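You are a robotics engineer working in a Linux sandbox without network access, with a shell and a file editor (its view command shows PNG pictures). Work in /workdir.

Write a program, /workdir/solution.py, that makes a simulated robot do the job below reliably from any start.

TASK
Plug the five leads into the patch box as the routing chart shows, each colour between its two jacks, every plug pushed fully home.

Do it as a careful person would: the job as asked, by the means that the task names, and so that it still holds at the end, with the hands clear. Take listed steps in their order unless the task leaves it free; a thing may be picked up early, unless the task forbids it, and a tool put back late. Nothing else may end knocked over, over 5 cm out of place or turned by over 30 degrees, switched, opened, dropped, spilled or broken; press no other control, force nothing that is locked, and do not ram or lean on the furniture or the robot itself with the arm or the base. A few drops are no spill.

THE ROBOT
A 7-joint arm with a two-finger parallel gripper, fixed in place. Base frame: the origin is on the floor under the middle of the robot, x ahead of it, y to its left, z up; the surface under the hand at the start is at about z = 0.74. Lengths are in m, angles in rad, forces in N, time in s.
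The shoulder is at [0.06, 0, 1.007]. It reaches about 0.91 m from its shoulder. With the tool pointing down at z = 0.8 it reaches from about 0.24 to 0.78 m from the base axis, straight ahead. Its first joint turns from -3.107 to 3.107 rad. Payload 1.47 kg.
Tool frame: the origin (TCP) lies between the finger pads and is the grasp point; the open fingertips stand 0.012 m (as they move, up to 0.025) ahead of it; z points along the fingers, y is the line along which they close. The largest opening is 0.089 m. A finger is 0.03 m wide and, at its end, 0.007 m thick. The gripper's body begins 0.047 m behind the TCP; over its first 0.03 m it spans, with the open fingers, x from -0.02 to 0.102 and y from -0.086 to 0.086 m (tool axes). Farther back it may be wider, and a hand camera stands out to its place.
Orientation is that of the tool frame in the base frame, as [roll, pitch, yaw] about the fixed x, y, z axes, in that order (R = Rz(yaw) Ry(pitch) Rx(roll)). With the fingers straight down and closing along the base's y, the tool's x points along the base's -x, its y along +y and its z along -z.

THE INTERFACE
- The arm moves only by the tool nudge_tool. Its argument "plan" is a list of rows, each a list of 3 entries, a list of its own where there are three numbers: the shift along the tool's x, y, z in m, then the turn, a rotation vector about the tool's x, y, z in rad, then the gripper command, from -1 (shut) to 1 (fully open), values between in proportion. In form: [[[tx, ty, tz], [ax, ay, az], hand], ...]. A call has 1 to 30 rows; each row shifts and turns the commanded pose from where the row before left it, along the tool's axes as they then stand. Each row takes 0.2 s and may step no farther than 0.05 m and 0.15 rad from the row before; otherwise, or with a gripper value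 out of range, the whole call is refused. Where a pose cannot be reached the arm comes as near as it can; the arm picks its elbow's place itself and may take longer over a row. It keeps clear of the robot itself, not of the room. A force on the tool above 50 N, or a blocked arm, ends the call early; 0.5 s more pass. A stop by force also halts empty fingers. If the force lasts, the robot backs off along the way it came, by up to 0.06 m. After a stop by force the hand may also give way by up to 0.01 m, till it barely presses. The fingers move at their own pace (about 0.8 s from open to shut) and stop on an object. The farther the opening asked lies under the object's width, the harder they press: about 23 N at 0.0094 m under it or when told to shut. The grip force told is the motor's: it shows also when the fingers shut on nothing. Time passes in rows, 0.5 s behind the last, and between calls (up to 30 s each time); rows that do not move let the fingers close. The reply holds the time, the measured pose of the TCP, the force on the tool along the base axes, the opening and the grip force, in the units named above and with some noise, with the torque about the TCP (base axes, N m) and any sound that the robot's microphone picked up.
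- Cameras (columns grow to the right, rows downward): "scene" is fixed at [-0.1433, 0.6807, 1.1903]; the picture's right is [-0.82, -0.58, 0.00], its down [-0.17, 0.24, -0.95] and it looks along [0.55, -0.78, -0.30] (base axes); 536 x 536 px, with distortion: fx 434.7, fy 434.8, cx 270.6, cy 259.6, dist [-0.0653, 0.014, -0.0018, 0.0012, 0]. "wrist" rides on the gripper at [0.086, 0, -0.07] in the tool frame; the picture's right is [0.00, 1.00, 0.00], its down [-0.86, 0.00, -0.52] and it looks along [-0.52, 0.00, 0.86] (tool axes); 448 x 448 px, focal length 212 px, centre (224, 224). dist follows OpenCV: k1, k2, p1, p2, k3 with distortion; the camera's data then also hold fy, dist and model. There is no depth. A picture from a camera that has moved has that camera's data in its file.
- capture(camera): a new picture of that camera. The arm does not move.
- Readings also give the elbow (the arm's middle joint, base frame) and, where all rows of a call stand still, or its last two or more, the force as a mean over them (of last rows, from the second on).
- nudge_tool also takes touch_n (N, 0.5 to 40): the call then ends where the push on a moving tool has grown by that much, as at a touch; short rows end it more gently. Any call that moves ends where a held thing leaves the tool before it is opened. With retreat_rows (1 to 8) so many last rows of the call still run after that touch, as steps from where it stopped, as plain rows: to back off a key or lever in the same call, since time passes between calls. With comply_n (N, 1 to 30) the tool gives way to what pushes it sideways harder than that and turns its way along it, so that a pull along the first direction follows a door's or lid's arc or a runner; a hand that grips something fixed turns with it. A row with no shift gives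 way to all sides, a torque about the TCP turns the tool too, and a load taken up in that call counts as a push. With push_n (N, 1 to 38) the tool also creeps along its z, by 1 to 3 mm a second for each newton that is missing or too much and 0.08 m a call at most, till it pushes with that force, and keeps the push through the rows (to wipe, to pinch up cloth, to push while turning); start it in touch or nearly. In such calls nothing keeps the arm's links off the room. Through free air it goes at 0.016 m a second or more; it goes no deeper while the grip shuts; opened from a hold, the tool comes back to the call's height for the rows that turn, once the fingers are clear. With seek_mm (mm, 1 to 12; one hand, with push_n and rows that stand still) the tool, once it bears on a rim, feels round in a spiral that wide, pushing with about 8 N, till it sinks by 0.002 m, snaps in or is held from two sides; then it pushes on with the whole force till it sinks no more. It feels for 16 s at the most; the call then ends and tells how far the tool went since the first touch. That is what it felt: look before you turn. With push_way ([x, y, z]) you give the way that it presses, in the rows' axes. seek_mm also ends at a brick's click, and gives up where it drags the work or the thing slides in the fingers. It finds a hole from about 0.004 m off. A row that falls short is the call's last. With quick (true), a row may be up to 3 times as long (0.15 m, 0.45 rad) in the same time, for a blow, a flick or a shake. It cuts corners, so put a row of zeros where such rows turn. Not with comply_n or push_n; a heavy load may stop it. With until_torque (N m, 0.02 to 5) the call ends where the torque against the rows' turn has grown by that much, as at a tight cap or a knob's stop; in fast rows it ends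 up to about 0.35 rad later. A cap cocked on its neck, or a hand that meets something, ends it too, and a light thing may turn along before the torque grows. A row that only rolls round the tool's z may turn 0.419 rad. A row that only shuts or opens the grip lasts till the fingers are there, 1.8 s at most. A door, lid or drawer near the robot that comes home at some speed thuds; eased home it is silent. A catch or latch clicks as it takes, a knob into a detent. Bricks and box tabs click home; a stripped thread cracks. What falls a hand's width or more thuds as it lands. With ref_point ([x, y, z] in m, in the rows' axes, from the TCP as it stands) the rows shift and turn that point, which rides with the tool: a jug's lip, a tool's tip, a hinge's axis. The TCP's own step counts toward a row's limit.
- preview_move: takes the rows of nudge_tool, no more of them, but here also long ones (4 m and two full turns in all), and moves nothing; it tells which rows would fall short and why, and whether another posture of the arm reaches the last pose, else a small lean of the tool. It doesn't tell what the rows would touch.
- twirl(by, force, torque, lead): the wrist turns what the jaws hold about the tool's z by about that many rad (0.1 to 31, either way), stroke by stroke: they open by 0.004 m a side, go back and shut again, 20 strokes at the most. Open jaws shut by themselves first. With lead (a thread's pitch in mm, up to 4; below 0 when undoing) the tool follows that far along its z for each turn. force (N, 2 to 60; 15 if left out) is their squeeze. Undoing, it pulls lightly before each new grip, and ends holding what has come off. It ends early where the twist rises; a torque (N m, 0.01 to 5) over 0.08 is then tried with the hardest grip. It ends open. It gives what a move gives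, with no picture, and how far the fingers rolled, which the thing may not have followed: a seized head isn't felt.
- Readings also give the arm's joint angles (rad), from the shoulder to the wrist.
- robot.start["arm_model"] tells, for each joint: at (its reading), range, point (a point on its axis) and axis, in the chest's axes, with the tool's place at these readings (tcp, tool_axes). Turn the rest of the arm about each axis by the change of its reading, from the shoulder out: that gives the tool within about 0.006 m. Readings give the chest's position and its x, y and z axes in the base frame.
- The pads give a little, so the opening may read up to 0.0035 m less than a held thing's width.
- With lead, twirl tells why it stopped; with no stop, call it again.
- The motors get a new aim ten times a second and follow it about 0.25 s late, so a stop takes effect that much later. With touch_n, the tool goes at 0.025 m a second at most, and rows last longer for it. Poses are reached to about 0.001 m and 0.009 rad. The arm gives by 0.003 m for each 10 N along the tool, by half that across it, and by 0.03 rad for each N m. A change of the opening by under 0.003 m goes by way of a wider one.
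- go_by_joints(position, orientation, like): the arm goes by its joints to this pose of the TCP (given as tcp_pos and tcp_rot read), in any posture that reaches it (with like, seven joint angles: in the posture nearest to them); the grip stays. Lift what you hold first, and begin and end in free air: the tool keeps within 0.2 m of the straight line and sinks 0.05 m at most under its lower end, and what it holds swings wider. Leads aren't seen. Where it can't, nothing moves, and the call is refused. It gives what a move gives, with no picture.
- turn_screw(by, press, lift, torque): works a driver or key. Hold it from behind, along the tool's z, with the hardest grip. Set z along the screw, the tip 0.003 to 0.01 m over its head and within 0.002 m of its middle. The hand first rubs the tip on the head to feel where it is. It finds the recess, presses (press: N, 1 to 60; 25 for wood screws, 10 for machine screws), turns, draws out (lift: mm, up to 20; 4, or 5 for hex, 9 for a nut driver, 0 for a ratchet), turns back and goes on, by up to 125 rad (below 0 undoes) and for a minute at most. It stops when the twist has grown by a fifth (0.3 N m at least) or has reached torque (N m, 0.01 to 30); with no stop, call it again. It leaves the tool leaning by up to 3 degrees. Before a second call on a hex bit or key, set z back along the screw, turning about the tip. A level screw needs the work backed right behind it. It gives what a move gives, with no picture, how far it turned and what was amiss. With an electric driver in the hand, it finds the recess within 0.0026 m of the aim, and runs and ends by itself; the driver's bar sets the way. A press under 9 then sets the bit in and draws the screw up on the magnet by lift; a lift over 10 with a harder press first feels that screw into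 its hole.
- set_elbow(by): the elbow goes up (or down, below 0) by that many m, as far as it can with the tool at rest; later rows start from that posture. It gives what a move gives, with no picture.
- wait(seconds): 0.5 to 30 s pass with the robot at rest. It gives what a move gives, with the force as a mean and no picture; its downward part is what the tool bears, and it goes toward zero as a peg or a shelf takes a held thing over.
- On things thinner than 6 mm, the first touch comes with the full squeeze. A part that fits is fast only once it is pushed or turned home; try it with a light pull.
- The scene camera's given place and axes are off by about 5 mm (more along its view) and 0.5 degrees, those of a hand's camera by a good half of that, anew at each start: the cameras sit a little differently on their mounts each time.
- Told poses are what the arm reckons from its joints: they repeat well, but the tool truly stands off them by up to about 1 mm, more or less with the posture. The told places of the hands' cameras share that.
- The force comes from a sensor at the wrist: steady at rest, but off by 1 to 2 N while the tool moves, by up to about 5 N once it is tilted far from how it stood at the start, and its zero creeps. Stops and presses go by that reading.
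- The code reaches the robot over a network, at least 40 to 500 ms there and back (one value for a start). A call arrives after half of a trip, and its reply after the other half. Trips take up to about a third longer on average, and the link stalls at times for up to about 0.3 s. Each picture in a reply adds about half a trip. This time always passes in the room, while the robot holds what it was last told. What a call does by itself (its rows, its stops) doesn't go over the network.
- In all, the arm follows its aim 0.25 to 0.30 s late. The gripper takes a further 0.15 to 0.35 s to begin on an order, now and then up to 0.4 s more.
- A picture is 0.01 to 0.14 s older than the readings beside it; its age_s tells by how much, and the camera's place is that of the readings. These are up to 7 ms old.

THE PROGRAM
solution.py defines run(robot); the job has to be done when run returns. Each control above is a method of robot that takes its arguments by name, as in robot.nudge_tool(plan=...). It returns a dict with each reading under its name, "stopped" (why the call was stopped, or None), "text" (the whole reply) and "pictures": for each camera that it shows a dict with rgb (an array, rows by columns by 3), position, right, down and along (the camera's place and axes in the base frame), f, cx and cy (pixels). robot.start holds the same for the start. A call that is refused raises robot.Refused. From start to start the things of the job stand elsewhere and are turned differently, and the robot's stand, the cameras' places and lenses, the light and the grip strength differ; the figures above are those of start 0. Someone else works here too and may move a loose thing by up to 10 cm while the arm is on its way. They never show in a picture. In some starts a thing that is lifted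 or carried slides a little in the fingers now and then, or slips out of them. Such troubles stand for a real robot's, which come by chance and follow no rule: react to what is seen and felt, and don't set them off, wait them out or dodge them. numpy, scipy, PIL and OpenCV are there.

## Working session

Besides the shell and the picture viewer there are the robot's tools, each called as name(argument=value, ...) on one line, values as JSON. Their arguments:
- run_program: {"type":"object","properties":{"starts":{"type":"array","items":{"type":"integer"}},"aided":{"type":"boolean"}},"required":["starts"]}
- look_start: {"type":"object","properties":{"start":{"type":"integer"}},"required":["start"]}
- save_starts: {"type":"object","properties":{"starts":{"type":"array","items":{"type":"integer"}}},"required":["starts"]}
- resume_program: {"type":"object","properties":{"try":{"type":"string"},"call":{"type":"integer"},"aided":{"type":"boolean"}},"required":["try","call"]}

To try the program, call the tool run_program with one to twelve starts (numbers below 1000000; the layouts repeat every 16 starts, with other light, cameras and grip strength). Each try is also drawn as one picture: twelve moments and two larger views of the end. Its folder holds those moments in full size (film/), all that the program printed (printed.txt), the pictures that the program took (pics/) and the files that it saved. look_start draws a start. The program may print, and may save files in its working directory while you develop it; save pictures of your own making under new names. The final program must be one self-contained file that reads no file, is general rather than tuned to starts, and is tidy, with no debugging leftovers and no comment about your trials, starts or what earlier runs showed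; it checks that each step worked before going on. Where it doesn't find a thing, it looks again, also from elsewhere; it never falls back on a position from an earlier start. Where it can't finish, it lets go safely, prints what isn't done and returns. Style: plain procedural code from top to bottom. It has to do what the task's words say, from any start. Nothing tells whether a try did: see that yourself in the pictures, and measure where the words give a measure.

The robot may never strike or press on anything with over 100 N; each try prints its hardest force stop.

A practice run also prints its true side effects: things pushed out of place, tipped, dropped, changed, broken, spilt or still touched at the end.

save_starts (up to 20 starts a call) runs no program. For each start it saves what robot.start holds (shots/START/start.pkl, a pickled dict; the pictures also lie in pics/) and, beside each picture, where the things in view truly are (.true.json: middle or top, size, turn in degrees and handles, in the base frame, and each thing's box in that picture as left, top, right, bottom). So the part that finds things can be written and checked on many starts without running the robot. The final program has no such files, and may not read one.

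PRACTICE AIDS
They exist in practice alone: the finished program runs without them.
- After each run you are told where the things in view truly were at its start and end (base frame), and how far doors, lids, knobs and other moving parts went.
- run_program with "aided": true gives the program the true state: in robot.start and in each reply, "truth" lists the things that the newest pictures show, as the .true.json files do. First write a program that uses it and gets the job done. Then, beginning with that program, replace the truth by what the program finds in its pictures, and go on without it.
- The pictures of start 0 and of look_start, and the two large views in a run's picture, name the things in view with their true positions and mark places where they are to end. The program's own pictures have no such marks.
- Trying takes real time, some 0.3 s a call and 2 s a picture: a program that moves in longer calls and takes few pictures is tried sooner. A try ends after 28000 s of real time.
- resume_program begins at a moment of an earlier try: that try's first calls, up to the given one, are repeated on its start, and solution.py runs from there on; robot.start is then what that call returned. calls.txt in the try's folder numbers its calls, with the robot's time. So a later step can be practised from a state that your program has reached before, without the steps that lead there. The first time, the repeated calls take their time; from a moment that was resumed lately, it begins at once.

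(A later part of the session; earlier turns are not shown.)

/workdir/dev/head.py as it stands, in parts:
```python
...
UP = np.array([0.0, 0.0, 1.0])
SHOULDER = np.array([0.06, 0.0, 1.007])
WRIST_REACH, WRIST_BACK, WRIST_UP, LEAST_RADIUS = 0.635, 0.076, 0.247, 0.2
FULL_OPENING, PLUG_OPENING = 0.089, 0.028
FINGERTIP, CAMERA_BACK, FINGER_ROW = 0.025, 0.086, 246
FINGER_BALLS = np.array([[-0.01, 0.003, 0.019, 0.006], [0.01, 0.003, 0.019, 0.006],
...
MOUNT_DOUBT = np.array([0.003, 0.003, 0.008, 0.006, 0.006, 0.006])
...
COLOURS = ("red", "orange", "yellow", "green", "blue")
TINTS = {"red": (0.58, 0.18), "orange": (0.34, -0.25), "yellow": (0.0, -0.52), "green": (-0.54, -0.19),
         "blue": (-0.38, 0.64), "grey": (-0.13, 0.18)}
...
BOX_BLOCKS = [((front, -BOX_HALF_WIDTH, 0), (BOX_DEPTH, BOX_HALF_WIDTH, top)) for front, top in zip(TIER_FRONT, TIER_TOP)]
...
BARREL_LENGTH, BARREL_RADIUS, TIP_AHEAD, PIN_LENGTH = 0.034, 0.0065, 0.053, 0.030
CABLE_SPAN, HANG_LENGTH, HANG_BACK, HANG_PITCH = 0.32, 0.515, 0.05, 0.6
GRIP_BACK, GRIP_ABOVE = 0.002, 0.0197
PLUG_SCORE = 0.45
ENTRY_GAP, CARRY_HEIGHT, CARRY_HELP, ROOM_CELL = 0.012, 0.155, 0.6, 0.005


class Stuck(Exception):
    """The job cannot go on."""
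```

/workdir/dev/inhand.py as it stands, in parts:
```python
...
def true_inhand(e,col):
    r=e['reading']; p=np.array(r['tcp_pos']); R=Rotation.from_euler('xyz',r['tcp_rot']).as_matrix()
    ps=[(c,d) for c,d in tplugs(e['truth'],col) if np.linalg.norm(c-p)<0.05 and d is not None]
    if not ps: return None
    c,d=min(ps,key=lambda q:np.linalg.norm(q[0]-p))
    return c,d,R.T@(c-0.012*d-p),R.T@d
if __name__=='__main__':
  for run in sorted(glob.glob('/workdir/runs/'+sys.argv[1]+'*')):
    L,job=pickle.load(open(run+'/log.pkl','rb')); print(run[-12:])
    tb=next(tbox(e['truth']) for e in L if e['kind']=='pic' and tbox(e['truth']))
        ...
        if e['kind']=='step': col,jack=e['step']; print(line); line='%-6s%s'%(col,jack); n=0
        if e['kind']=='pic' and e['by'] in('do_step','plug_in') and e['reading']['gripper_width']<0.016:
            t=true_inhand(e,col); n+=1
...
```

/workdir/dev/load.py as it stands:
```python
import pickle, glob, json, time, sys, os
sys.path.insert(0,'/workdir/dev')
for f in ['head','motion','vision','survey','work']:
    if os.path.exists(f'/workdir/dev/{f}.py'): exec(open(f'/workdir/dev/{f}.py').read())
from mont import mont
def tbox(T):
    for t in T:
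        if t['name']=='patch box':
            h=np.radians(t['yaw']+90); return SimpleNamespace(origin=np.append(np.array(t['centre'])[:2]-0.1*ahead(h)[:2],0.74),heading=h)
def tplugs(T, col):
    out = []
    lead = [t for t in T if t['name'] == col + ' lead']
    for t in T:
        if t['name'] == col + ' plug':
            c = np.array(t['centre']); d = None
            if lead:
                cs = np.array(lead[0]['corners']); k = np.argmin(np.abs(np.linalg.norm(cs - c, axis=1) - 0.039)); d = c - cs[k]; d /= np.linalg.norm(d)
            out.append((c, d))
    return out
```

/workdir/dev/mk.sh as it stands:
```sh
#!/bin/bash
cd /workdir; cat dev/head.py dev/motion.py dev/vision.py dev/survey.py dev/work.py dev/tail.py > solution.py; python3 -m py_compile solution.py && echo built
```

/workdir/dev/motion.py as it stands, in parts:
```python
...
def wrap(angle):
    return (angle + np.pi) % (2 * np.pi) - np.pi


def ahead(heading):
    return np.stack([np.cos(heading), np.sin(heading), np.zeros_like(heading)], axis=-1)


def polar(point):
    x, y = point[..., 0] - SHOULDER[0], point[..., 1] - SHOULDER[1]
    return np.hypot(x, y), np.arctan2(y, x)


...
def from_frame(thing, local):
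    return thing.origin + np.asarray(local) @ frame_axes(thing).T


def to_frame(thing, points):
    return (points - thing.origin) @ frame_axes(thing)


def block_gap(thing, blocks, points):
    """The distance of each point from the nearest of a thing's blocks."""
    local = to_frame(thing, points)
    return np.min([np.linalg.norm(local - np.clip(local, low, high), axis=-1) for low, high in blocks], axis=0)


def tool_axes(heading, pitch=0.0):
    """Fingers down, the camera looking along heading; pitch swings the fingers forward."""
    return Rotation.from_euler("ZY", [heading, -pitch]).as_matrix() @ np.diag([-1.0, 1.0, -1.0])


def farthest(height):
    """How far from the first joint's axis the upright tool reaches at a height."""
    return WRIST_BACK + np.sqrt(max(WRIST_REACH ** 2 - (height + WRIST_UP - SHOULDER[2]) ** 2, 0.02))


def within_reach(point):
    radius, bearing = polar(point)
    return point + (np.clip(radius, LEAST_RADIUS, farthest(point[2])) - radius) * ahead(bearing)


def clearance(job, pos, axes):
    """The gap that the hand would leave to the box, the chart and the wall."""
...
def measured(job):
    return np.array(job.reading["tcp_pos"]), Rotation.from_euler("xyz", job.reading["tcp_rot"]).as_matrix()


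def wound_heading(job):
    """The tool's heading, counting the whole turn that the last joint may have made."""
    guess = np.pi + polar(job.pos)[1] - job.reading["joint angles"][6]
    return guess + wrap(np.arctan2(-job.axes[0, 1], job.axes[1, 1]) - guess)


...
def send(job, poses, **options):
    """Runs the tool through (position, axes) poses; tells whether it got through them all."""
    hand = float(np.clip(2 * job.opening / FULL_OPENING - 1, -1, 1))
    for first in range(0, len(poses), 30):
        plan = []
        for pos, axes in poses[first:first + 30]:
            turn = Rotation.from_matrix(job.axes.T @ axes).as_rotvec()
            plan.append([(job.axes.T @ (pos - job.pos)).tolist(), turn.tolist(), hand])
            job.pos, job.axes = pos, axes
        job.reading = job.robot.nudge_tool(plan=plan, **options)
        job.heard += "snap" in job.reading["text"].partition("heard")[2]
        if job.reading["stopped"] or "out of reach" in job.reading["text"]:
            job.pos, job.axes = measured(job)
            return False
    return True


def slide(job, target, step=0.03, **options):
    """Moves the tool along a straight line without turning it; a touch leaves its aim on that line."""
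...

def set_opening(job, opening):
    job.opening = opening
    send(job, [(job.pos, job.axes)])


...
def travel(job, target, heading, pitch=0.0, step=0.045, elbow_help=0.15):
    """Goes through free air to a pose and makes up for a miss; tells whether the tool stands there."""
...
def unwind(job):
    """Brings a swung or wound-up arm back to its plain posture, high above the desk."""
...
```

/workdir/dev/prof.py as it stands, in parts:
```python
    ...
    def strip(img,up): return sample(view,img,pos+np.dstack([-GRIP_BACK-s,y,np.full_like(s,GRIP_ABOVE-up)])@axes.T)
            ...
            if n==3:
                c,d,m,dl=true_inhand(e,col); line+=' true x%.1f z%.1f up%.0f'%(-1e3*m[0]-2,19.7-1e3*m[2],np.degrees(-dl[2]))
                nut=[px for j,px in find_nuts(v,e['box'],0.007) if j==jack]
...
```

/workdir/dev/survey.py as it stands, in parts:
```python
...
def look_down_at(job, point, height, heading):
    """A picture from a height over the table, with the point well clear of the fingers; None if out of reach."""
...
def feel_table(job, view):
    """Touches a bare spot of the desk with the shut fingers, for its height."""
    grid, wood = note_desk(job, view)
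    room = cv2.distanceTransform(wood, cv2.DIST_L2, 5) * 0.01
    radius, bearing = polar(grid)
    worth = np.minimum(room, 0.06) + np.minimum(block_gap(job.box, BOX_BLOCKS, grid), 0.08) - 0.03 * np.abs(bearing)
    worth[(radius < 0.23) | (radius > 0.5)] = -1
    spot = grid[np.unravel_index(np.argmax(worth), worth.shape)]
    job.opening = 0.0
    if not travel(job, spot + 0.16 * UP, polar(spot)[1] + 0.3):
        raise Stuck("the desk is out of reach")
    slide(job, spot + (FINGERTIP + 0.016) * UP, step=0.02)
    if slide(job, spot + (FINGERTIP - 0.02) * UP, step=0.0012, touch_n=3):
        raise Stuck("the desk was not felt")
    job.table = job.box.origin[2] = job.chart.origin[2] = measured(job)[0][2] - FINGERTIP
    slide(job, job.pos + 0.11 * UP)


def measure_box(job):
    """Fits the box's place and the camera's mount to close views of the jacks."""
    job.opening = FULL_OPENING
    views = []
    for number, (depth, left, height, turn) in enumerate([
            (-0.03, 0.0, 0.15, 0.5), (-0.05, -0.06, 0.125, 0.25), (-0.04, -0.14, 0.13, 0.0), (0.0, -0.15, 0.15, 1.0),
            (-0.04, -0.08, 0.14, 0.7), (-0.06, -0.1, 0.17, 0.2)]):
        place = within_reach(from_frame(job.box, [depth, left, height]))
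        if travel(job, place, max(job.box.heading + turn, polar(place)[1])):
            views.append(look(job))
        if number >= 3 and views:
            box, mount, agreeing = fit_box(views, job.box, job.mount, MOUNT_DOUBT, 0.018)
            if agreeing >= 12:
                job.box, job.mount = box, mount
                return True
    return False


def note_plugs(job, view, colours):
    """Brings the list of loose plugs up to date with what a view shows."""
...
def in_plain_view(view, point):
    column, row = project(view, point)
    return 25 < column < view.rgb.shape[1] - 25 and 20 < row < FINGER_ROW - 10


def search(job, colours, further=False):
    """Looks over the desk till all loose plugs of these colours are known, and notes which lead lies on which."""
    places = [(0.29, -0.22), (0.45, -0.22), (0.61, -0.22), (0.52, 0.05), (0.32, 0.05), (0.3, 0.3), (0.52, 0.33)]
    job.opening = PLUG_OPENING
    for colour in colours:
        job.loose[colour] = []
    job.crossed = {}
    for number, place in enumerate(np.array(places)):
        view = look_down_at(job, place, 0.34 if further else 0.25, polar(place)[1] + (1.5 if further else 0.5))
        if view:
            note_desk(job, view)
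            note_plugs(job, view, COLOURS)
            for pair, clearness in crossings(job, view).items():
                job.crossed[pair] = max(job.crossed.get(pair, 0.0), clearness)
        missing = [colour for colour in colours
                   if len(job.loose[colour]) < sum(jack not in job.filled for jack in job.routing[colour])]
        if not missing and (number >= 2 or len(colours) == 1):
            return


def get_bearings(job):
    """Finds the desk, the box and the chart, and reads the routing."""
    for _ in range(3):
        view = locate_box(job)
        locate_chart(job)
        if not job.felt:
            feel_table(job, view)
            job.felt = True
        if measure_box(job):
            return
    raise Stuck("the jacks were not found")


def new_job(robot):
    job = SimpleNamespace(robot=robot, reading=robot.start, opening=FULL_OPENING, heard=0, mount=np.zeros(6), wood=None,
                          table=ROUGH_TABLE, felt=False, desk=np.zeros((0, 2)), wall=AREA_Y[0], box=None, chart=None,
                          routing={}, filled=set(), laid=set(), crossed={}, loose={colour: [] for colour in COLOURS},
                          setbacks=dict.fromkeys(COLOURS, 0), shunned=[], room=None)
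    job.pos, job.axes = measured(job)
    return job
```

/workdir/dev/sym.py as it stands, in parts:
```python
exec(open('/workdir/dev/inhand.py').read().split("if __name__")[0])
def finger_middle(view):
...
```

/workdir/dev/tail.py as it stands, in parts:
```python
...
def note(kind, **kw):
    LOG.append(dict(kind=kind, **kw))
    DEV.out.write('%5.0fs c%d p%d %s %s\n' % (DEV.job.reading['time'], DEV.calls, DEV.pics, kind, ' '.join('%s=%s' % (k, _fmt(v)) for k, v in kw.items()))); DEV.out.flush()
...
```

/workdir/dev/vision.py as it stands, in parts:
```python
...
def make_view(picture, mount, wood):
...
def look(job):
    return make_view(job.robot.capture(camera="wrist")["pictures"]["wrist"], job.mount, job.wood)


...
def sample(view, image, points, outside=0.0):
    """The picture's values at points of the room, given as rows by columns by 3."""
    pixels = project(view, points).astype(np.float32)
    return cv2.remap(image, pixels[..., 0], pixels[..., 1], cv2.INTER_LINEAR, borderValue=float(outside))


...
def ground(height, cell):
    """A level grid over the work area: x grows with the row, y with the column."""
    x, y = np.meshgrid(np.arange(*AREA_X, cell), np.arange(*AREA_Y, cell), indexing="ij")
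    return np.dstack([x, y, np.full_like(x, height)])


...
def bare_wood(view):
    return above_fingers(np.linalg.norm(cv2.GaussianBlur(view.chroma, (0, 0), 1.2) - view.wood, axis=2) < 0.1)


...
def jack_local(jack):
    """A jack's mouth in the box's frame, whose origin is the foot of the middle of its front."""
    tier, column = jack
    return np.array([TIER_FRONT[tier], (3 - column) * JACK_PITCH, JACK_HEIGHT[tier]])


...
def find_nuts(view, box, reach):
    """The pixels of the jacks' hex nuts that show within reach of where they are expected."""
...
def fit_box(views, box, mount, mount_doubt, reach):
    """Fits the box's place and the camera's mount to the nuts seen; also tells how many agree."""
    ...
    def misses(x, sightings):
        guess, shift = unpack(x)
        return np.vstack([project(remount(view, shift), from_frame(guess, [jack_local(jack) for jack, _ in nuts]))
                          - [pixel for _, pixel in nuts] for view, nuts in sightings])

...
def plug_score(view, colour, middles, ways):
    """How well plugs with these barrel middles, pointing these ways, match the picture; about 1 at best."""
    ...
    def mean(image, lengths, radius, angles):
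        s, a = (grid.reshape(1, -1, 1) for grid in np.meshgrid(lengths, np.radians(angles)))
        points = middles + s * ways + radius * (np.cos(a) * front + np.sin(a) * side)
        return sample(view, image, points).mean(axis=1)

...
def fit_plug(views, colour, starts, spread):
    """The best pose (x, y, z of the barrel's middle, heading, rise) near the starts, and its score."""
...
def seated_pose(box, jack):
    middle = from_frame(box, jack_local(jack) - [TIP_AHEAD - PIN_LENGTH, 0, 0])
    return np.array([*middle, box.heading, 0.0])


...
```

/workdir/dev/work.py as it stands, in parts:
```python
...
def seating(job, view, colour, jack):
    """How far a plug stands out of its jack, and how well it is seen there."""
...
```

```bash
cd /workdir/dev; cp work.py work_old.py.txt; python3 - <<'EOF'
import re
m=open('motion.py').read()
m=m.replace('''def wound_heading(job):''','''def force(job):
    return np.array(job.reading["ft_force"])


def wound_heading(job):''')
m=m.replace('''def set_opening(job, opening):''','''def ease(job):
    """Takes the pressure off by aiming at where the tool stands."""
    send(job, [measured(job)])


def feel(job, target, step):
    """Slides toward a target, but only till the tool bears on something; tells whether it got there."""
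    way, free = (target - job.pos) / np.linalg.norm(target - job.pos), force(job)
    for _ in range(4):
        if slide(job, target, step, touch_n=4):
            return True
        slide(job, job.pos + 0.002 * way)
        if (free - force(job)) @ way > 3:
            break
    ease(job)
    return False


def set_opening(job, opening):''')
open('motion.py','w').write(m)

s=open('survey.py').read()
s=s.replace('''    """Touches a bare spot of the desk with the shut fingers, for its height."""''','''    """Touches a bare spot of the desk with the fingertips, for its height."""''')
s=s.replace('''    job.opening = 0.0
    if not travel(job, spot + 0.16 * UP''','''    job.opening = PLUG_OPENING
    if not travel(job, spot + 0.16 * UP''')
s=s.replace('''    if slide(job, spot + (FINGERTIP - 0.02) * UP, step=0.0012, touch_n=3):
        raise Stuck("the desk was not felt")
    job.table = job.box.origin[2] = job.chart.origin[2] = measured(job)[0][2] - FINGERTIP
''','''    if feel(job, spot + (FINGERTIP - 0.02) * UP, 0.0012):
        raise Stuck("the desk was not felt")
    job.table = job.box.origin[2] = job.chart.origin[2] = job.pos[2] - FINGERTIP
    note('table', z=job.table)
''')
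s=s.replace("if agreeing >= 12:","if agreeing >= max(12 - len(job.filled), 5):")
s=s.replace("routing={}, filled=set(), laid=set(), crossed={}","routing={}, filled=set(), crossed={}")
open('survey.py','w').write(s)
h=open('head.py').read()
h=h.replace("FINGERTIP, CAMERA_BACK, FINGER_ROW = 0.025, 0.086, 246","FINGERTIP, CAMERA_BACK, FINGER_ROW = 0.0253, 0.086, 246")
open('head.py','w').write(h)
EOF
cat > /workdir/dev/t3.py <<'EOF'
exec(open('/workdir/dev/inhand.py').read().split("if __name__")[0])
def in_hand(view, colour, pos, axes):
    lengths = np.arange(-0.042, 0.05, 0.00025)
    along, aside = np.meshgrid(lengths, np.linspace(-0.002, 0.002, 9), indexing="ij")
    ridge = pos + np.dstack([-GRIP_BACK - along, aside, np.full_like(along, GRIP_ABOVE - BARREL_RADIUS)]) @ axes.T
    hue = np.subtract(TINTS[colour], TINTS["grey"])
    vivid = sample(view, view.chroma, ridge).mean(axis=1) @ hue / (hue @ hue)
    rise = np.convolve(np.pad(vivid, 12, "edge"), np.linspace(12,-12,25)!=0 and 1, "valid") if 0 else np.convolve(np.pad(vivid, 12, "edge"), np.sign(np.arange(12, -13, -1)) / 12, "valid")
    span = lengths - lengths[:, None]
    fit = np.where((span > 0.022) & (span < 0.05), np.minimum(rise[:, None], 9) - rise, 0)
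    rear, front = lengths[np.array(np.unravel_index(np.argmax(fit), fit.shape))]
    return rear, front, fit.max()
if __name__=='__main__':
  for run in sorted(glob.glob('/workdir/runs/'+sys.argv[1]+'*')):
    L,job=pickle.load(open(run+'/log.pkl','rb')); print(run[-12:]); line=''
    for e in L:
        if e['kind']=='step': col,jack=e['step']; print(line); line='%-6s%s'%(col,jack); n=0
        if e['kind']=='pic' and e['by'] in('do_step','plug_in') and e['reading']['gripper_width']<0.016:
            n+=1; r=e['reading']; p=np.array(r['tcp_pos']); R=Rotation.from_euler('xyz',r['tcp_rot']).as_matrix()
            v=make_view(e['pic'],e['mount'],e['wood'])
            re_,fr,sc=in_hand(v,col,p,R)
            if n>1: line+=' | mid %.1f tilt %.1f s%.1f'%(500*(re_+fr),np.degrees((fr-re_-0.0367)/0.03),sc)
            if n==2:
                job.box=e['box']; 
                seats=[seating(job,v,c,j) for c in COLOURS for j in job.routing[c] if j in e['filled']]
                line+=' seats %d/%d'%(sum(s>0.6 and abs(g)<0.004 for g,s in seats),len(seats))
            if n==3:
                c,d,m,dl=true_inhand(e,col); line+=' true x%.1f z%.1f up%.0f'%(-1e3*m[0]-2,19.7-1e3*m[2],np.degrees(-dl[2]))
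    print(line)
EOF
python3 t3.py 011
```

```text
011_start224

yellow(0, 5) | mid -1.5 tilt -0.4 s1.3 seats 0/0 | mid -1.5 tilt -0.4 s1.3 true x-1.0 z-0.9 up-0
yellow(1, 6) | mid -0.2 tilt -0.4 s1.3 seats 1/1 | mid -0.2 tilt -0.4 s1.3 true x-0.1 z-0.8 up-0
orange(0, 0) | mid 0.6 tilt 0.1 s1.3 seats 1/2 | mid 0.8 tilt 0.6 s1.3 true x1.3 z-0.9 up1
red   (0, 1) | mid -2.0 tilt -0.4 s1.4 seats 3/3 | mid -1.4 tilt 0.1 s1.3 true x-0.6 z-1.8 up1
red   (1, 3) | mid -0.2 tilt 0.6 s1.4 seats 4/4 | mid -0.1 tilt 1.1 s1.3 true x-1.1 z0.6 up0
orange(1, 1) | mid -0.9 tilt 2.0 s1.4 seats 3/5 | mid -0.9 tilt 2.0 s1.3 true x-1.2 z-0.1 up2
blue  (0, 2) | mid 0.0 tilt -0.4 s1.4 seats 4/6 | mid -0.5 tilt -0.4 s1.2 true x0.3 z-0.7 up-0
blue  (1, 0) | mid 0.3 tilt -7.1 s1.3 seats 4/7 | mid 0.5 tilt -6.1 s1.3 true x-2.7 z2.8 up-7
green (0, 4) | mid -1.4 tilt -0.9 s1.5 seats 6/8 | mid -1.2 tilt -0.4 s1.4 true x-1.2 z-0.2 up1
green (1, 2) | mid -2.6 tilt -0.9 s1.6 seats 9/9 | mid -2.6 tilt 0.1 s1.6 true x-2.3 z-0.7 up-0
011_start226

red   (0, 1) | mid -0.9 tilt 0.1 s1.2 seats 0/0 | mid -0.7 tilt 0.6 s1.1 true x1.3 z1.1 up-0
red   (1, 3) | mid -3.0 tilt -0.4 s1.3 seats 1/1 | mid -3.0 tilt 0.6 s1.2 true x-0.8 z0.5 up0
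orange(0, 0) | mid -0.6 tilt 0.1 s1.2 seats 2/2 | mid -0.5 tilt 0.6 s1.1 true x1.7 z0.5 up-0
orange(1, 1) | mid -3.0 tilt 0.6 s1.3 seats 2/3 | mid -2.7 tilt 0.6 s1.3 true x-0.9 z0.1 up-0
yellow(0, 5) | mid -2.9 tilt 0.1 s1.2 seats 4/4 | mid -2.4 tilt 0.1 s1.3 true x-1.0 z0.2 up0
yellow(1, 6) | mid -2.0 tilt -0.4 s1.3 seats 2/5 | mid -2.5 tilt -0.4 s1.3 true x0.4 z0.1 up0
blue  (0, 2) | mid -1.1 tilt 0.1 s1.2 seats 4/6 | mid -1.4 tilt 0.1 s1.1 true x0.6 z-0.0 up-0
blue  (1, 0) | mid -2.4 tilt -5.6 s1.3 seats 5/7
011_start229

red   (0, 1) | mid -2.6 tilt 1.1 s1.3 seats 0/0 | mid -3.1 tilt 1.1 s1.2 true x-0.3 z-0.2 up2
red   (1, 3) | mid -4.1 tilt 0.1 s1.3 seats 1/1 | mid -3.7 tilt 0.6 s1.3 true x-1.3 z0.1 up-0
orange(0, 0) | mid -2.7 tilt 0.6 s1.2 seats 2/2 | mid -2.5 tilt 0.6 s1.1 true x-0.1 z-0.3 up0
orange(1, 1) | mid -3.0 tilt 0.6 s1.2 seats 2/3 | mid -2.7 tilt 0.6 s1.2 true x-0.2 z-0.5 up0
yellow(0, 5) | mid -2.7 tilt 0.6 s1.1 seats 2/4 | mid -2.7 tilt 0.6 s1.2 true x0.0 z-0.6 up-0
yellow(1, 6) | mid -4.0 tilt -0.4 s1.2 seats 2/5 | mid -4.0 tilt -0.4 s1.2 true x-0.8 z-1.7 up-0
blue  (0, 2) | mid -2.4 tilt 0.1 s1.2 seats 4/6 | mid -2.1 tilt 0.1 s1.2 true x-0.2 z0.0 up0
blue  (1, 0) | mid 0.1 tilt -8.5 s1.4 seats 5/7
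011_start232

red   (0, 1) | mid -3.4 tilt 0.1 s1.4 seats 0/0 | mid -2.9 tilt 1.1 s1.3 true x0.1 z0.1 up0
red   (1, 3) | mid -1.7 tilt 0.6 s1.2 seats 1/1 | mid -1.5 tilt 0.6 s1.2 true x0.2 z0.7 up0
orange(0, 0) | mid 0.1 tilt 9.6 s1.4 seats 2/2 | mid -0.5 tilt 9.2 s1.3 true x0.6 z1.8 up8
orange(1, 1) | mid -2.7 tilt 0.6 s1.3 seats 2/3 | mid -2.2 tilt 0.6 s1.2 true x-0.8 z1.5 up0
yellow(0, 5) | mid -2.7 tilt 0.6 s1.4 seats 4/4 | mid -3.0 tilt 0.6 s1.4 true x-0.1 z-0.7 up2
yellow(1, 6) | mid -2.7 tilt 0.6 s1.3 seats 2/5 | mid -3.2 tilt 0.6 s1.3 true x-1.4 z0.3 up0
blue  (0, 2) | mid -2.4 tilt 0.1 s1.4 seats 4/6 | mid -1.9 tilt 0.1 s1.3 true x1.0 z-0.3 up0
blue  (1, 0) | mid -4.0 tilt -0.4 s1.4 seats 4/7 | mid -3.5 tilt -0.4 s1.3 true x-0.6 z0.4 up1
green (0, 4) | mid -3.2 tilt -0.4 s1.7 seats 7/8
```

```bash
cd /workdir/dev; cat >> vision.py <<'EOF'


def seating(view, box, colour, jack):
    """How far a plug stands out of its jack; None if it does not show there."""
    gaps, way = np.arange(-0.004, PIN_LENGTH, 0.0005), ahead(box.heading)
    scores = plug_score(view, colour, seated_pose(box, jack)[:3] - gaps[:, None] * way, np.tile(way, (len(gaps), 1)))
    return float(gaps[np.argmax(scores)]) if scores.max() > SEATED_SCORE else None


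def plug_in_hand(view, colour, pos, axes):
    """How far the held plug has slid forward and tipped up: its barrel looks the longer, the more it rises."""
    lengths = np.arange(-0.042, 0.05, 0.00025)
    along, aside = np.meshgrid(lengths, np.linspace(-0.002, 0.002, 9), indexing="ij")
    ridge = pos + np.dstack([-GRIP_BACK - along, aside, np.full_like(along, GRIP_ABOVE - BARREL_RADIUS)]) @ axes.T
    vivid = sample(view, view.chroma, ridge).mean(axis=1) @ np.subtract(TINTS[colour], TINTS["grey"])
    edge = np.convolve(np.pad(vivid, 12, "edge"), np.sign(np.arange(12, -13, -1)), "valid")
    span = lengths - lengths[:, None]
    fit = np.where((span > 0.022) & (span < 0.05), edge[:, None] - edge, 0)
    rear, front = lengths[list(np.unravel_index(np.argmax(fit), fit.shape))] - HELD_ENDS
    return (front + rear) / 2, (front - rear) / HELD_STRETCH
EOF
python3 - <<'EOF'
h=open('/workdir/dev/head.py').read()
h=h.replace("""PLUG_SCORE = 0.45
ENTRY_GAP, CARRY_HEIGHT, CARRY_HELP, ROOM_CELL = 0.012, 0.155, 0.6, 0.005
""","""PLUG_SCORE, SEATED_SCORE = 0.45, 0.55
HELD_ENDS, HELD_STRETCH = np.array([-0.02, 0.0167]), 0.031

# Handling.
ENTRY_GAP, ENTRY_RAISE, CARRY_HEIGHT, CARRY_HELP, ROOM_CELL = 0.012, 0.0007, 0.155, 0.6, 0.005
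MOST_SLIDE, MOST_TILT, MOST_GAP, MOST_SETBACKS = 0.012, 0.3, 0.0012, 9
""")
open('/workdir/dev/head.py','w').write(h)
EOF
cat > work.py <<'EOF'


# ---------------------------------------------------------------- taking a plug

def grip_place(pose):
    return pose[:3] - GRIP_BACK * ahead(pose[3]) + GRIP_ABOVE * UP


def holding(job):
    return job.opening == 0 and 0.0095 < job.reading["gripper_width"] < 0.0145


def grip_cost(job, pose, view=None):
    """How awkward a plug is to take; from 1 on it is not worth trying."""
    place = grip_place(pose)
    radius = polar(place)[0]
    cost = 0.1 * radius + 30 * max(LEAST_RADIUS + 0.01 - radius, radius - farthest(place[2]) + 0.02, 0)
    cost += 100 * max(0.01 - clearance(job, place, tool_axes(pose[3])), 0)
    cost += 0.35 * sum(np.linalg.norm(pose[:3] - other) < 0.015 for other in job.shunned)
    if view:
        along, aside = np.meshgrid(np.linspace(-0.017, 0.013, 11), np.r_[-22:-9:2, 10:23:2] * 0.001)
        room = pose[:3] + along[..., None] * ahead(pose[3]) + aside[..., None] * ahead(pose[3] + np.pi / 2) - 0.003 * UP
        cost += np.max([sample(view, view.tints[colour], room) for colour in COLOURS], axis=0).mean()
    return cost


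def choose_plug(job, colour):
    """Looks closely at the loose plugs of a colour; gives the handiest one and the view of it, or None."""
    for effort in range(3):
        if effort:
            search(job, [colour], further=effort > 1)
        for known in sorted(job.loose[colour], key=lambda pose: grip_cost(job, pose)):
            view = look_down_at(job, known, known[2] - job.table + 0.15, known[3])
            if view:
                note_plugs(job, view, COLOURS)
                plugs = [pose for pose in job.loose[colour] if in_plain_view(view, pose[:3]) and grip_cost(job, pose, view) < 1]
                note('choose', effort=effort, known=known, found=job.loose[colour], costs=[grip_cost(job, pose, view) for pose in job.loose[colour]])
                if plugs:
                    return min(plugs, key=lambda pose: grip_cost(job, pose, view)), view
    return None


def let_go(job):
    """Opens the fingers and lifts the hand clear."""
    set_opening(job, PLUG_OPENING)
    slide(job, job.pos + 0.02 * UP, step=0.007)
    slide(job, within_reach(job.pos + 0.06 * UP), step=0.02)


def grip(job, pose):
    """Lowers the fingers round a plug and shuts them; tells whether they hold it."""
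    place = grip_place(pose)
    job.opening = PLUG_OPENING
    if not travel(job, place + 0.02 * UP, pose[3], step=0.02):
        return False
    feel(job, place, 0.0016)
    if job.pos[2] < place[2] + 0.004:
        set_opening(job, 0.0)
    note('grip', above=job.pos[2] - place[2], width=job.reading['gripper_width'])
    if not holding(job):
        let_go(job)
    return holding(job)


def take_plug(job, colour, pose, view):
    """Checks the plug's pose from just above it and takes it; tells whether it is held."""
    if travel(job, grip_place(pose) + 0.05 * UP, pose[3]):
        views = [view, look(job)]
        free, free_score = fit_plug(views, colour, [pose], [0.002, 0.002, 0.002, 0.05, 0.06])
        flat, flat_score = fit_plug(views[1:], colour, [pose], [0.002, 0.002, 0, 0.05, 0])
        note('take', colour=colour, first=pose, free=free, free_score=free_score, flat=flat, flat_score=flat_score)
        if min(flat_score, free_score) > PLUG_SCORE and grip(job, free if free[2] > flat[2] + 0.003 else flat):
            job.loose[colour] = [other for other in job.loose[colour] if other is not pose]
            return True
    job.shunned.append(pose[:3])
    return False


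def unplug(job, colour, jack):
    """Takes a plug out of its jack again, so that its lead can be laid out afresh; tells whether it is held."""
    note('UNPLUG', jack=jack)
    if not grip(job, seated_pose(job.box, jack)):
        return False
    slide(job, job.pos - (PIN_LENGTH + ENTRY_GAP) * ahead(job.box.heading), step=0.002, touch_n=35)
    if np.linalg.norm(job.pos - grip_place(seated_pose(job.box, jack))) < PIN_LENGTH or not holding(job):
        let_go(job)
        check_jack(job, colour, jack)
        return False
    job.filled.discard(jack)
    return True


# ---------------------------------------------------------------- carrying a lead

def entry_place(job, jack, slid=0.0, tilt=0.0):
    """Where the hand, pitched to make up for the plug's tilt, holds it just in front of a jack."""
    middle = seated_pose(job.box, jack)[:3] - (PIN_LENGTH + ENTRY_GAP) * ahead(job.box.heading) + ENTRY_RAISE * UP
    return middle - tool_axes(job.box.heading, -tilt) @ [-GRIP_BACK - slid, 0, GRIP_ABOVE]


def hang_heading(job, point, jack):
    """A heading near the radial one, on that side of the last joint's stop from which the jack is reached."""
    side = 1 if wrap(job.box.heading - polar(entry_place(job, jack))[1]) > 0.1 else -1
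    return polar(point)[1] + 0.4 * side


def map_room(job):
    """Looks down on the desk and notes how much bare wood there is round each spot."""
    place = within_reach(from_frame(job.box, [0.0, -0.04, 0.42]))
    travel(job, place, polar(place)[1] + 0.3)
    view, grid = look(job), ground(job.table, ROOM_CELL)
    bare = (sample(view, bare_wood(view), grid) > 0.7) & (block_gap(job.box, BOX_BLOCKS, grid) > 0)
    job.room = cv2.distanceTransform(bare.astype(np.uint8), cv2.DIST_L2, 5) * ROOM_CELL


def resting_pose(job, colour):
    """A free place for a plug to lie, pointing away from the lead's lower jack and within the cable's span of it."""
    lower, upper = job.routing[colour]
    grid = ground(job.table + BARREL_RADIUS, ROOM_CELL)
    room = np.min([job.room] + [np.linalg.norm(grid - pose[:3], axis=2) - 0.04 for pose in sum(job.loose.values(), [])], axis=0)
    away = grid - from_frame(job.box, jack_local(lower) - [0.07, 0, 0])
    span, heading = np.linalg.norm(away, axis=2), np.arctan2(away[..., 1], away[..., 0])
    radius, bearing = polar(grid)
    winding_up = (heading - bearing) % (2 * np.pi) + bearing + wrap(job.box.heading - heading) - polar(entry_place(job, upper))[1]
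    twisted = np.abs(winding_up - np.pi) > np.pi + CARRY_HELP
    worth = np.minimum(room, 0.07) + 0.1 * np.minimum(room, 0.12) - 0.02 * twisted - 0.02 * np.abs(bearing - polar(job.pos)[1])
    worth -= np.maximum(np.maximum(span - CABLE_SPAN, 0.2 - span), 0) + np.maximum(np.maximum(radius - 0.5, 0.25 - radius), 0)
    best = np.unravel_index(np.argmax(worth), worth.shape)
    note('spot', spot=grid[best], local=to_frame(job.box, grid[best])[:2], room=room[best], span=span[best], twisted=twisted[best], heading=heading[best])
    return np.array([*grid[best], heading[best], 0.0])


def lay_lead(job, colour):
    """Lifts the lead by the held plug till it hangs free, and lays the other plug down on the way to the lower jack."""
    job.loose[colour], job.crossed = [], {pair: value for pair, value in job.crossed.items() if colour not in pair}
    pose, jack = resting_pose(job, colour), job.routing[colour][0]
    radius, bearing = polar(np.maximum(job.pos, [job.desk[:, 0].min() + 0.19, job.wall + 0.25, 0]))
    top = SHOULDER * [1, 1, 0] + np.clip(radius, 0.38, 0.54) * ahead(bearing) + (job.table + HANG_LENGTH + 0.06) * UP
    tip = np.append(pose[:2], job.table) + 0.045 * ahead(pose[3])
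    over = tip + HANG_BACK * ahead(hang_heading(job, tip, jack)) + HANG_LENGTH * UP
    slide(job, within_reach(job.pos + 0.1 * UP), step=0.02)
    for place, step in ((top, 0.03), (over + 0.06 * UP, 0.025), (over, 0.012), (over - 0.1 * (ahead(pose[3]) + UP), 0.018)):
        if not holding(job):
            return
        travel(job, place, hang_heading(job, place, jack), HANG_PITCH, step)
    job.loose[colour] = [pose]


def carry(job, target, heading):
    """Carries the held plug to above a target, clear of the box; tells whether it got there."""
    height = job.table + CARRY_HEIGHT
    if holding(job) and job.pos[2] < height - 0.01:
        slide(job, np.append(job.pos[:2], height), step=0.02)
    arrived = any(holding(job) and travel(job, np.append(target[:2], height), heading, 0.0, 0.025, help) for help in (CARRY_HELP, 0.0))
    return arrived and holding(job)


def put_down(job, colour):
    """Lays the held plug, if any, on a free spot of the desk and lets go."""
    if holding(job):
        pose = resting_pose(job, colour)
        note('PUTDOWN', pose=pose)
        carry(job, pose, pose[3])
        if holding(job):
            feel(job, np.append(job.pos[:2], grip_place(pose)[2]), 0.005)
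            job.loose[colour].append(pose)
    let_go(job)


# ---------------------------------------------------------------- plugging in

def seated_plugs(job):
    return [(colour, jack) for colour, jacks in job.routing.items() for jack in jacks if jack in job.filled]


def box_in_place(job, view):
    """Whether enough nuts and seated plugs show where they should."""
    gaps = [seating(view, job.box, colour, jack) for colour, jack in seated_plugs(job)]
    box, _, nuts = fit_box([view], job.box, job.mount, MOUNT_DOUBT / 100, 0.006)
    note('boxcheck', agreeing=nuts, plugs=sum(gap is not None and gap < 0.004 for gap in gaps), shift=to_frame(job.box, box.origin), turn=box.heading - job.box.heading)
    if nuts >= 5 and np.linalg.norm(box.origin - job.box.origin) > 0.0015:
        job.box = box
    return nuts + sum(gap is not None and gap < 0.004 for gap in gaps) >= 3


def find_hole(job, entry):
    """Slides the pin from just in front of a jack into its mouth, feeling round for it if need be."""
    into = ahead(job.box.heading)
    for width in (6, 10):
        slide(job, entry + (ENTRY_GAP + PIN_LENGTH - 0.008) * into, step=0.002, touch_n=6)
        note('push1', short=ENTRY_GAP + PIN_LENGTH - (job.pos - entry) @ into)
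        if holding(job) and (job.pos - entry) @ into < ENTRY_GAP + 0.014:
            send(job, [(job.pos, job.axes)] * 5, push_n=15, seek_mm=width, push_way=(job.axes.T @ into).tolist())
            job.pos, job.axes = measured(job)
            note('seek', short=ENTRY_GAP + PIN_LENGTH - (job.pos - entry) @ into)
        if not holding(job) or (job.pos - entry) @ into > ENTRY_GAP + 0.011:
            return holding(job)
        back_out(job, entry)
    return False


def back_out(job, entry):
    into = ahead(job.box.heading)
    slide(job, job.pos - (job.pos - entry) @ into * into, step=0.003)


def push_home(job, home, free, snaps):
    """Pushes the held plug on till it has snapped in and bears firmly; tells whether it went all the way."""
    into = ahead(job.box.heading)
    for beyond in np.arange(0.003, 0.017, 0.003):
        slide(job, job.pos + ((home - job.pos) @ into + beyond) * into, step=0.002, touch_n=32)
        pressing = (free - force(job)) @ into
        note('push2', short=(home - measured(job)[0]) @ into, snaps=job.snaps - snaps, force=pressing)
        if pressing > (8 if job.snaps > snaps else 21) or not holding(job):
            break
    ease(job)
    return job.snaps > snaps or (home - job.pos) @ into < 0.003


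def plug_in(job, colour, jack):
    """Brings the held plug to a jack and pushes it home; tells whether it is in."""
    into = ahead(job.box.heading)
    if not carry(job, entry_place(job, jack), job.box.heading):
        return False
    view = look(job)
    job.lost = not box_in_place(job, view)
    slid, tilt = plug_in_hand(view, colour, *measured(job))
    note('inhand', slid=slid, tilt=np.degrees(tilt))
    if job.lost or abs(slid) > MOST_SLIDE or abs(tilt) > MOST_TILT:
        return False
    tilt *= abs(tilt) > 0.04
    entry = entry_place(job, jack, slid, tilt)
    if not (travel(job, np.append(entry[:2], job.pos[2] - 0.02), job.box.heading, -tilt, 0.02, 1.0) and feel(job, entry + 0.006 * UP, 0.005)
            and travel(job, entry, job.box.heading, -tilt, 0.004, 1.0) and holding(job)):
        return False
    look(job)  # dev
    free, snaps = force(job), job.snaps
    if find_hole(job, entry) and push_home(job, entry + (ENTRY_GAP + PIN_LENGTH) * into, free, snaps):
        return True
    back_out(job, entry)
    return False


def check_jack(job, colour, jack):
    """Looks at a plug in its jack, presses it in if it stands out, and notes whether the jack is filled."""
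    home, into = seated_pose(job.box, jack), ahead(job.box.heading)
    for back, height, turn in ((0.0, 0.08, 0.0), (0.03, 0.1, 0.4), (-0.02, 0.1, -0.4)):
        travel(job, grip_place(home) + height * UP - back * into, job.box.heading + turn, elbow_help=CARRY_HELP)
        view = look(job)
        gap = seating(view, job.box, colour, jack)
        note('seated', jack=jack, gap=gap)
        if gap is None and jack in dict(find_nuts(view, job.box, 0.004)):
            job.filled.discard(jack)
            return False
        if gap is not None:
            break
    job.filled.add(jack)
    if gap is not None and gap > MOST_GAP and grip(job, home - np.append(gap * into, [0, 0])):
        note('REPUSH', gap=gap)
        push_home(job, grip_place(home), force(job), job.snaps)
        let_go(job)
    return True


# ---------------------------------------------------------------- the job

def do_step(job, colour, jack):
    """Fetches a plug of the colour and plugs it into the jack; tells whether it is in."""
    unwind(job)
    if job.lost:
        get_bearings(job)
    anchors = [other for other in job.routing[colour] if other in job.filled]
    afresh = not anchors or job.misses[colour] >= 3
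    if afresh:
        map_room(job)
    if anchors and afresh:
        jack, job.misses[colour] = job.routing[colour][0], 0
        held = unplug(job, colour, anchors[0])
    else:
        chosen = choose_plug(job, colour)
        held = bool(chosen) and take_plug(job, colour, *chosen)
    if not held:
        job.misses[colour] += 1
        return False
    look(job)  # dev
    if afresh:
        lay_lead(job, colour)
    if not plug_in(job, colour, jack):
        put_down(job, colour)
        return False
    let_go(job)
    job.misses[colour] = 0
    return check_jack(job, colour, jack)


def empty_jacks(job):
    return [(colour, jack) for colour, jacks in job.routing.items() for jack in jacks if jack not in job.filled]


def next_step(job):
    """The colour and jack to do next, or None: leads on top go first, and no cable is draped before an empty jack."""
    pending = [(colour, jack) for colour, jack in empty_jacks(job) if job.setbacks[colour] < MOST_SETBACKS]
    lower = [jack for _, jack in pending if jack[0] == 0]

    def rank(step):
        colour, jack = step
        covered = any(value > max(0.45, job.crossed.get((upper, under), 0)) for (under, upper), value in job.crossed.items() if under == colour)
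        drapes = (0, job.routing[colour][1][1]) in lower
        if jack[0] == 1:
            return (job.routing[colour][0] in lower) * 99 + drapes * 5, 0
        return 1 + 2 * covered + drapes + job.misses[colour], min([polar(pose[:3])[0] for pose in job.loose[colour]], default=1)

    return min(pending, key=rank, default=None)


def plug_all(job):
    """Works till a last look finds all plugs home, or no more can be done."""
    for _ in range(3):
        while step := next_step(job):
            note('step', step=step)
            if not do_step(job, *step):
                job.setbacks[step[0]] += 1
                note('FAILED', step=step)
        note('step', step=('inspect', (9, 9)))
        if all([check_jack(job, colour, jack) for colour, jack in sorted(seated_plugs(job), key=lambda plug: plug[1][::-1])]):
            return


def run(robot):
    job = new_job(robot)
    try:
        get_bearings(job)
        search(job, COLOURS)
        plug_all(job)
    except Stuck as reason:
        print("Cannot go on:", reason)
    place = within_reach(np.array([0.36, 0.05, job.table + 0.4]))
    travel(job, place, polar(place)[1] + 0.3)
    look(job)  # dev
    for colour, (tier, column) in empty_jacks(job):
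        print(f"Not done: the {colour} plug is not in {('lower', 'upper')[tier]} jack {column + 1}.")
    if len(job.filled) == 2 * len(COLOURS):
        print("All five leads are plugged in.")
EOF
sed -i 's/job.heard +=/job.snaps +=/' motion.py
python3 - <<'EOF'
s=open('/workdir/dev/survey.py').read()
s=s.replace("heard=0,","snaps=0,").replace("felt=False, desk","felt=False, lost=True, desk").replace("setbacks=dict.fromkeys(COLOURS, 0), shunned","setbacks=dict.fromkeys(COLOURS, 0), misses=dict.fromkeys(COLOURS, 0), shunned")
s=s.replace("""        if measure_box(job):
            return
""","""        if measure_box(job):
            job.lost = False
            return
""")
open('/workdir/dev/survey.py','w').write(s)
EOF
cat > brief.py <<'EOF'
import sys,re,glob
quiet=len(sys.argv)>2
for d in sorted(glob.glob('/workdir/runs/'+sys.argv[1]+'*')):
    out=[]; line=''; nseek=0
    for l in open(d+'/out.txt'):
        l=l.rstrip(); m=re.match(r'\s*(\d+)s c(\d+) p(\d+) (\S+) (.*)',l)
        if not m: line+='\n  !! '+l[:200]; continue
        t,c,p,k,rest=m.groups()
        g=lambda n:(re.search(n+r'=(\[[^\]]*\]|\([^)]*\)|\S+)',rest) or [0,''])[1]
        mm=lambda n:'%.1f'%(1e3*float(g(n))) if g(n)!='None' else 'NONE'
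        if k=='step': out.append(line); line='%ss c%s p%s %s'%(t,c,p,rest[6:-1].replace(' ',''))
        elif k=='table': line+=' table '+g('z')
        elif k=='choose':
            if g('effort')!='0': line+=' EFFORT'+g('effort')
        elif k=='take': line+=' take%.2f'%float(g('flat_score'))
        elif k=='grip':
            if abs(float(g('above')))>0.001 or not 0.012<float(g('width'))<0.0135: line+=' GRIP a%s w%s'%(mm('above'),mm('width'))
        elif k=='spot': line+=' spot%s r%s%s'%(str([round(x,2) for x in eval(g('local'))]).replace(' ',''),g('room')[:5],' TW' if g('twisted')=='True' else '')
        elif k=='boxcheck': line+=' box%s+%s'%(g('agreeing'),g('plugs'))
        elif k=='inhand':
            line+=(' HAND' if abs(float(g('slid')))>0.004 or abs(float(g('tilt')))>4 else ' h')+'%.0f/%.0f'%(1e3*float(g('slid')),float(g('tilt')))
        elif k in('push1','seek'): line+=' %s %s'%(k,mm('short')); nseek+=k=='seek'
        elif k=='push2': line+=' p2(%s s%s %.0fN)'%(mm('short'),g('snaps'),float(g('force')))
        elif k=='seated': line+=' seat'+mm('gap')
        elif k=='STOP' and 'it sank' in rest: pass
        else: line+='\n      c%s p%s %s %s'%(c,p,k,rest[:150])
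    out.append(line)
    print('==',d.split('/')[-1],'end %ss c%s p%s seeks %d'%(t,c,p,nseek),open(d+'/printed.txt').read().strip()[:150].replace('\n',' | '))
    for o in out:
        if not quiet or re.search(r'[A-Z]{4}|!!|sound',o): print(o)
EOF
./mk.sh; python3 -m pyflakes /workdir/solution.py 2>/dev/null | head
```

```text
built
```

```bash
cd /workdir/dev; python3 - <<'EOF'
w=open('work.py').read()
a=w.index('def check_jack'); b=w.index('# ---------------------------------------------------------------- the job')
w=w[:a]+'''def check_jack(job, colour, jack):
    """Looks whether a jack is filled, and presses its plug in if that stands out."""
    home, into = seated_pose(job.box, jack), ahead(job.box.heading)
    for back, height, turn in ((0.0, 0.08, 0.0), (0.03, 0.1, 0.4), (-0.02, 0.1, -0.4)):
        travel(job, grip_place(home) + height * UP - back * into, job.box.heading + turn, elbow_help=CARRY_HELP)
        view = look(job)
        gap = seating(view, job.box, colour, jack)
        note('seated', jack=jack, gap=gap)
        if gap is not None:
            job.filled.add(jack)
            if gap > MOST_GAP and grip(job, home - np.append(gap * into, [0, 0])):
                note('REPUSH', gap=gap)
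                push_home(job, grip_place(home), force(job), job.snaps)
                let_go(job)
            break
        if jack in dict(find_nuts(view, job.box, 0.004)):
            job.filled.discard(jack)
            break
    return jack in job.filled


'''+w[b:]
w=w.replace('''    if not plug_in(job, colour, jack):
        put_down(job, colour)
        return False
    let_go(job)
    job.misses[colour] = 0
    return check_jack(job, colour, jack)
''','''    if plug_in(job, colour, jack):
        job.filled.add(jack)
        job.misses[colour] = 0
    elif holding(job):
        put_down(job, colour)
        return False
    let_go(job)
    return check_jack(job, colour, jack)
''')
w=w.replace('''    """Lays the held plug, if any, on a free spot of the desk and lets go."""
    if holding(job):
        pose = resting_pose(job, colour)
        note('PUTDOWN', pose=pose)
        carry(job, pose, pose[3])
        if holding(job):
            feel(job, np.append(job.pos[:2], grip_place(pose)[2]), 0.005)
            job.loose[colour].append(pose)
    let_go(job)
''','''    """Lays the held plug on a free spot of the desk and lets go."""
    pose = resting_pose(job, colour)
    note('PUTDOWN', pose=pose)
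    carry(job, pose, pose[3])
    if holding(job):
        feel(job, np.append(job.pos[:2], grip_place(pose)[2]), 0.005)
        job.loose[colour].append(pose)
    let_go(job)
''')
open('work.py','w').write(w)
EOF
./mk.sh
```

```text
built
```

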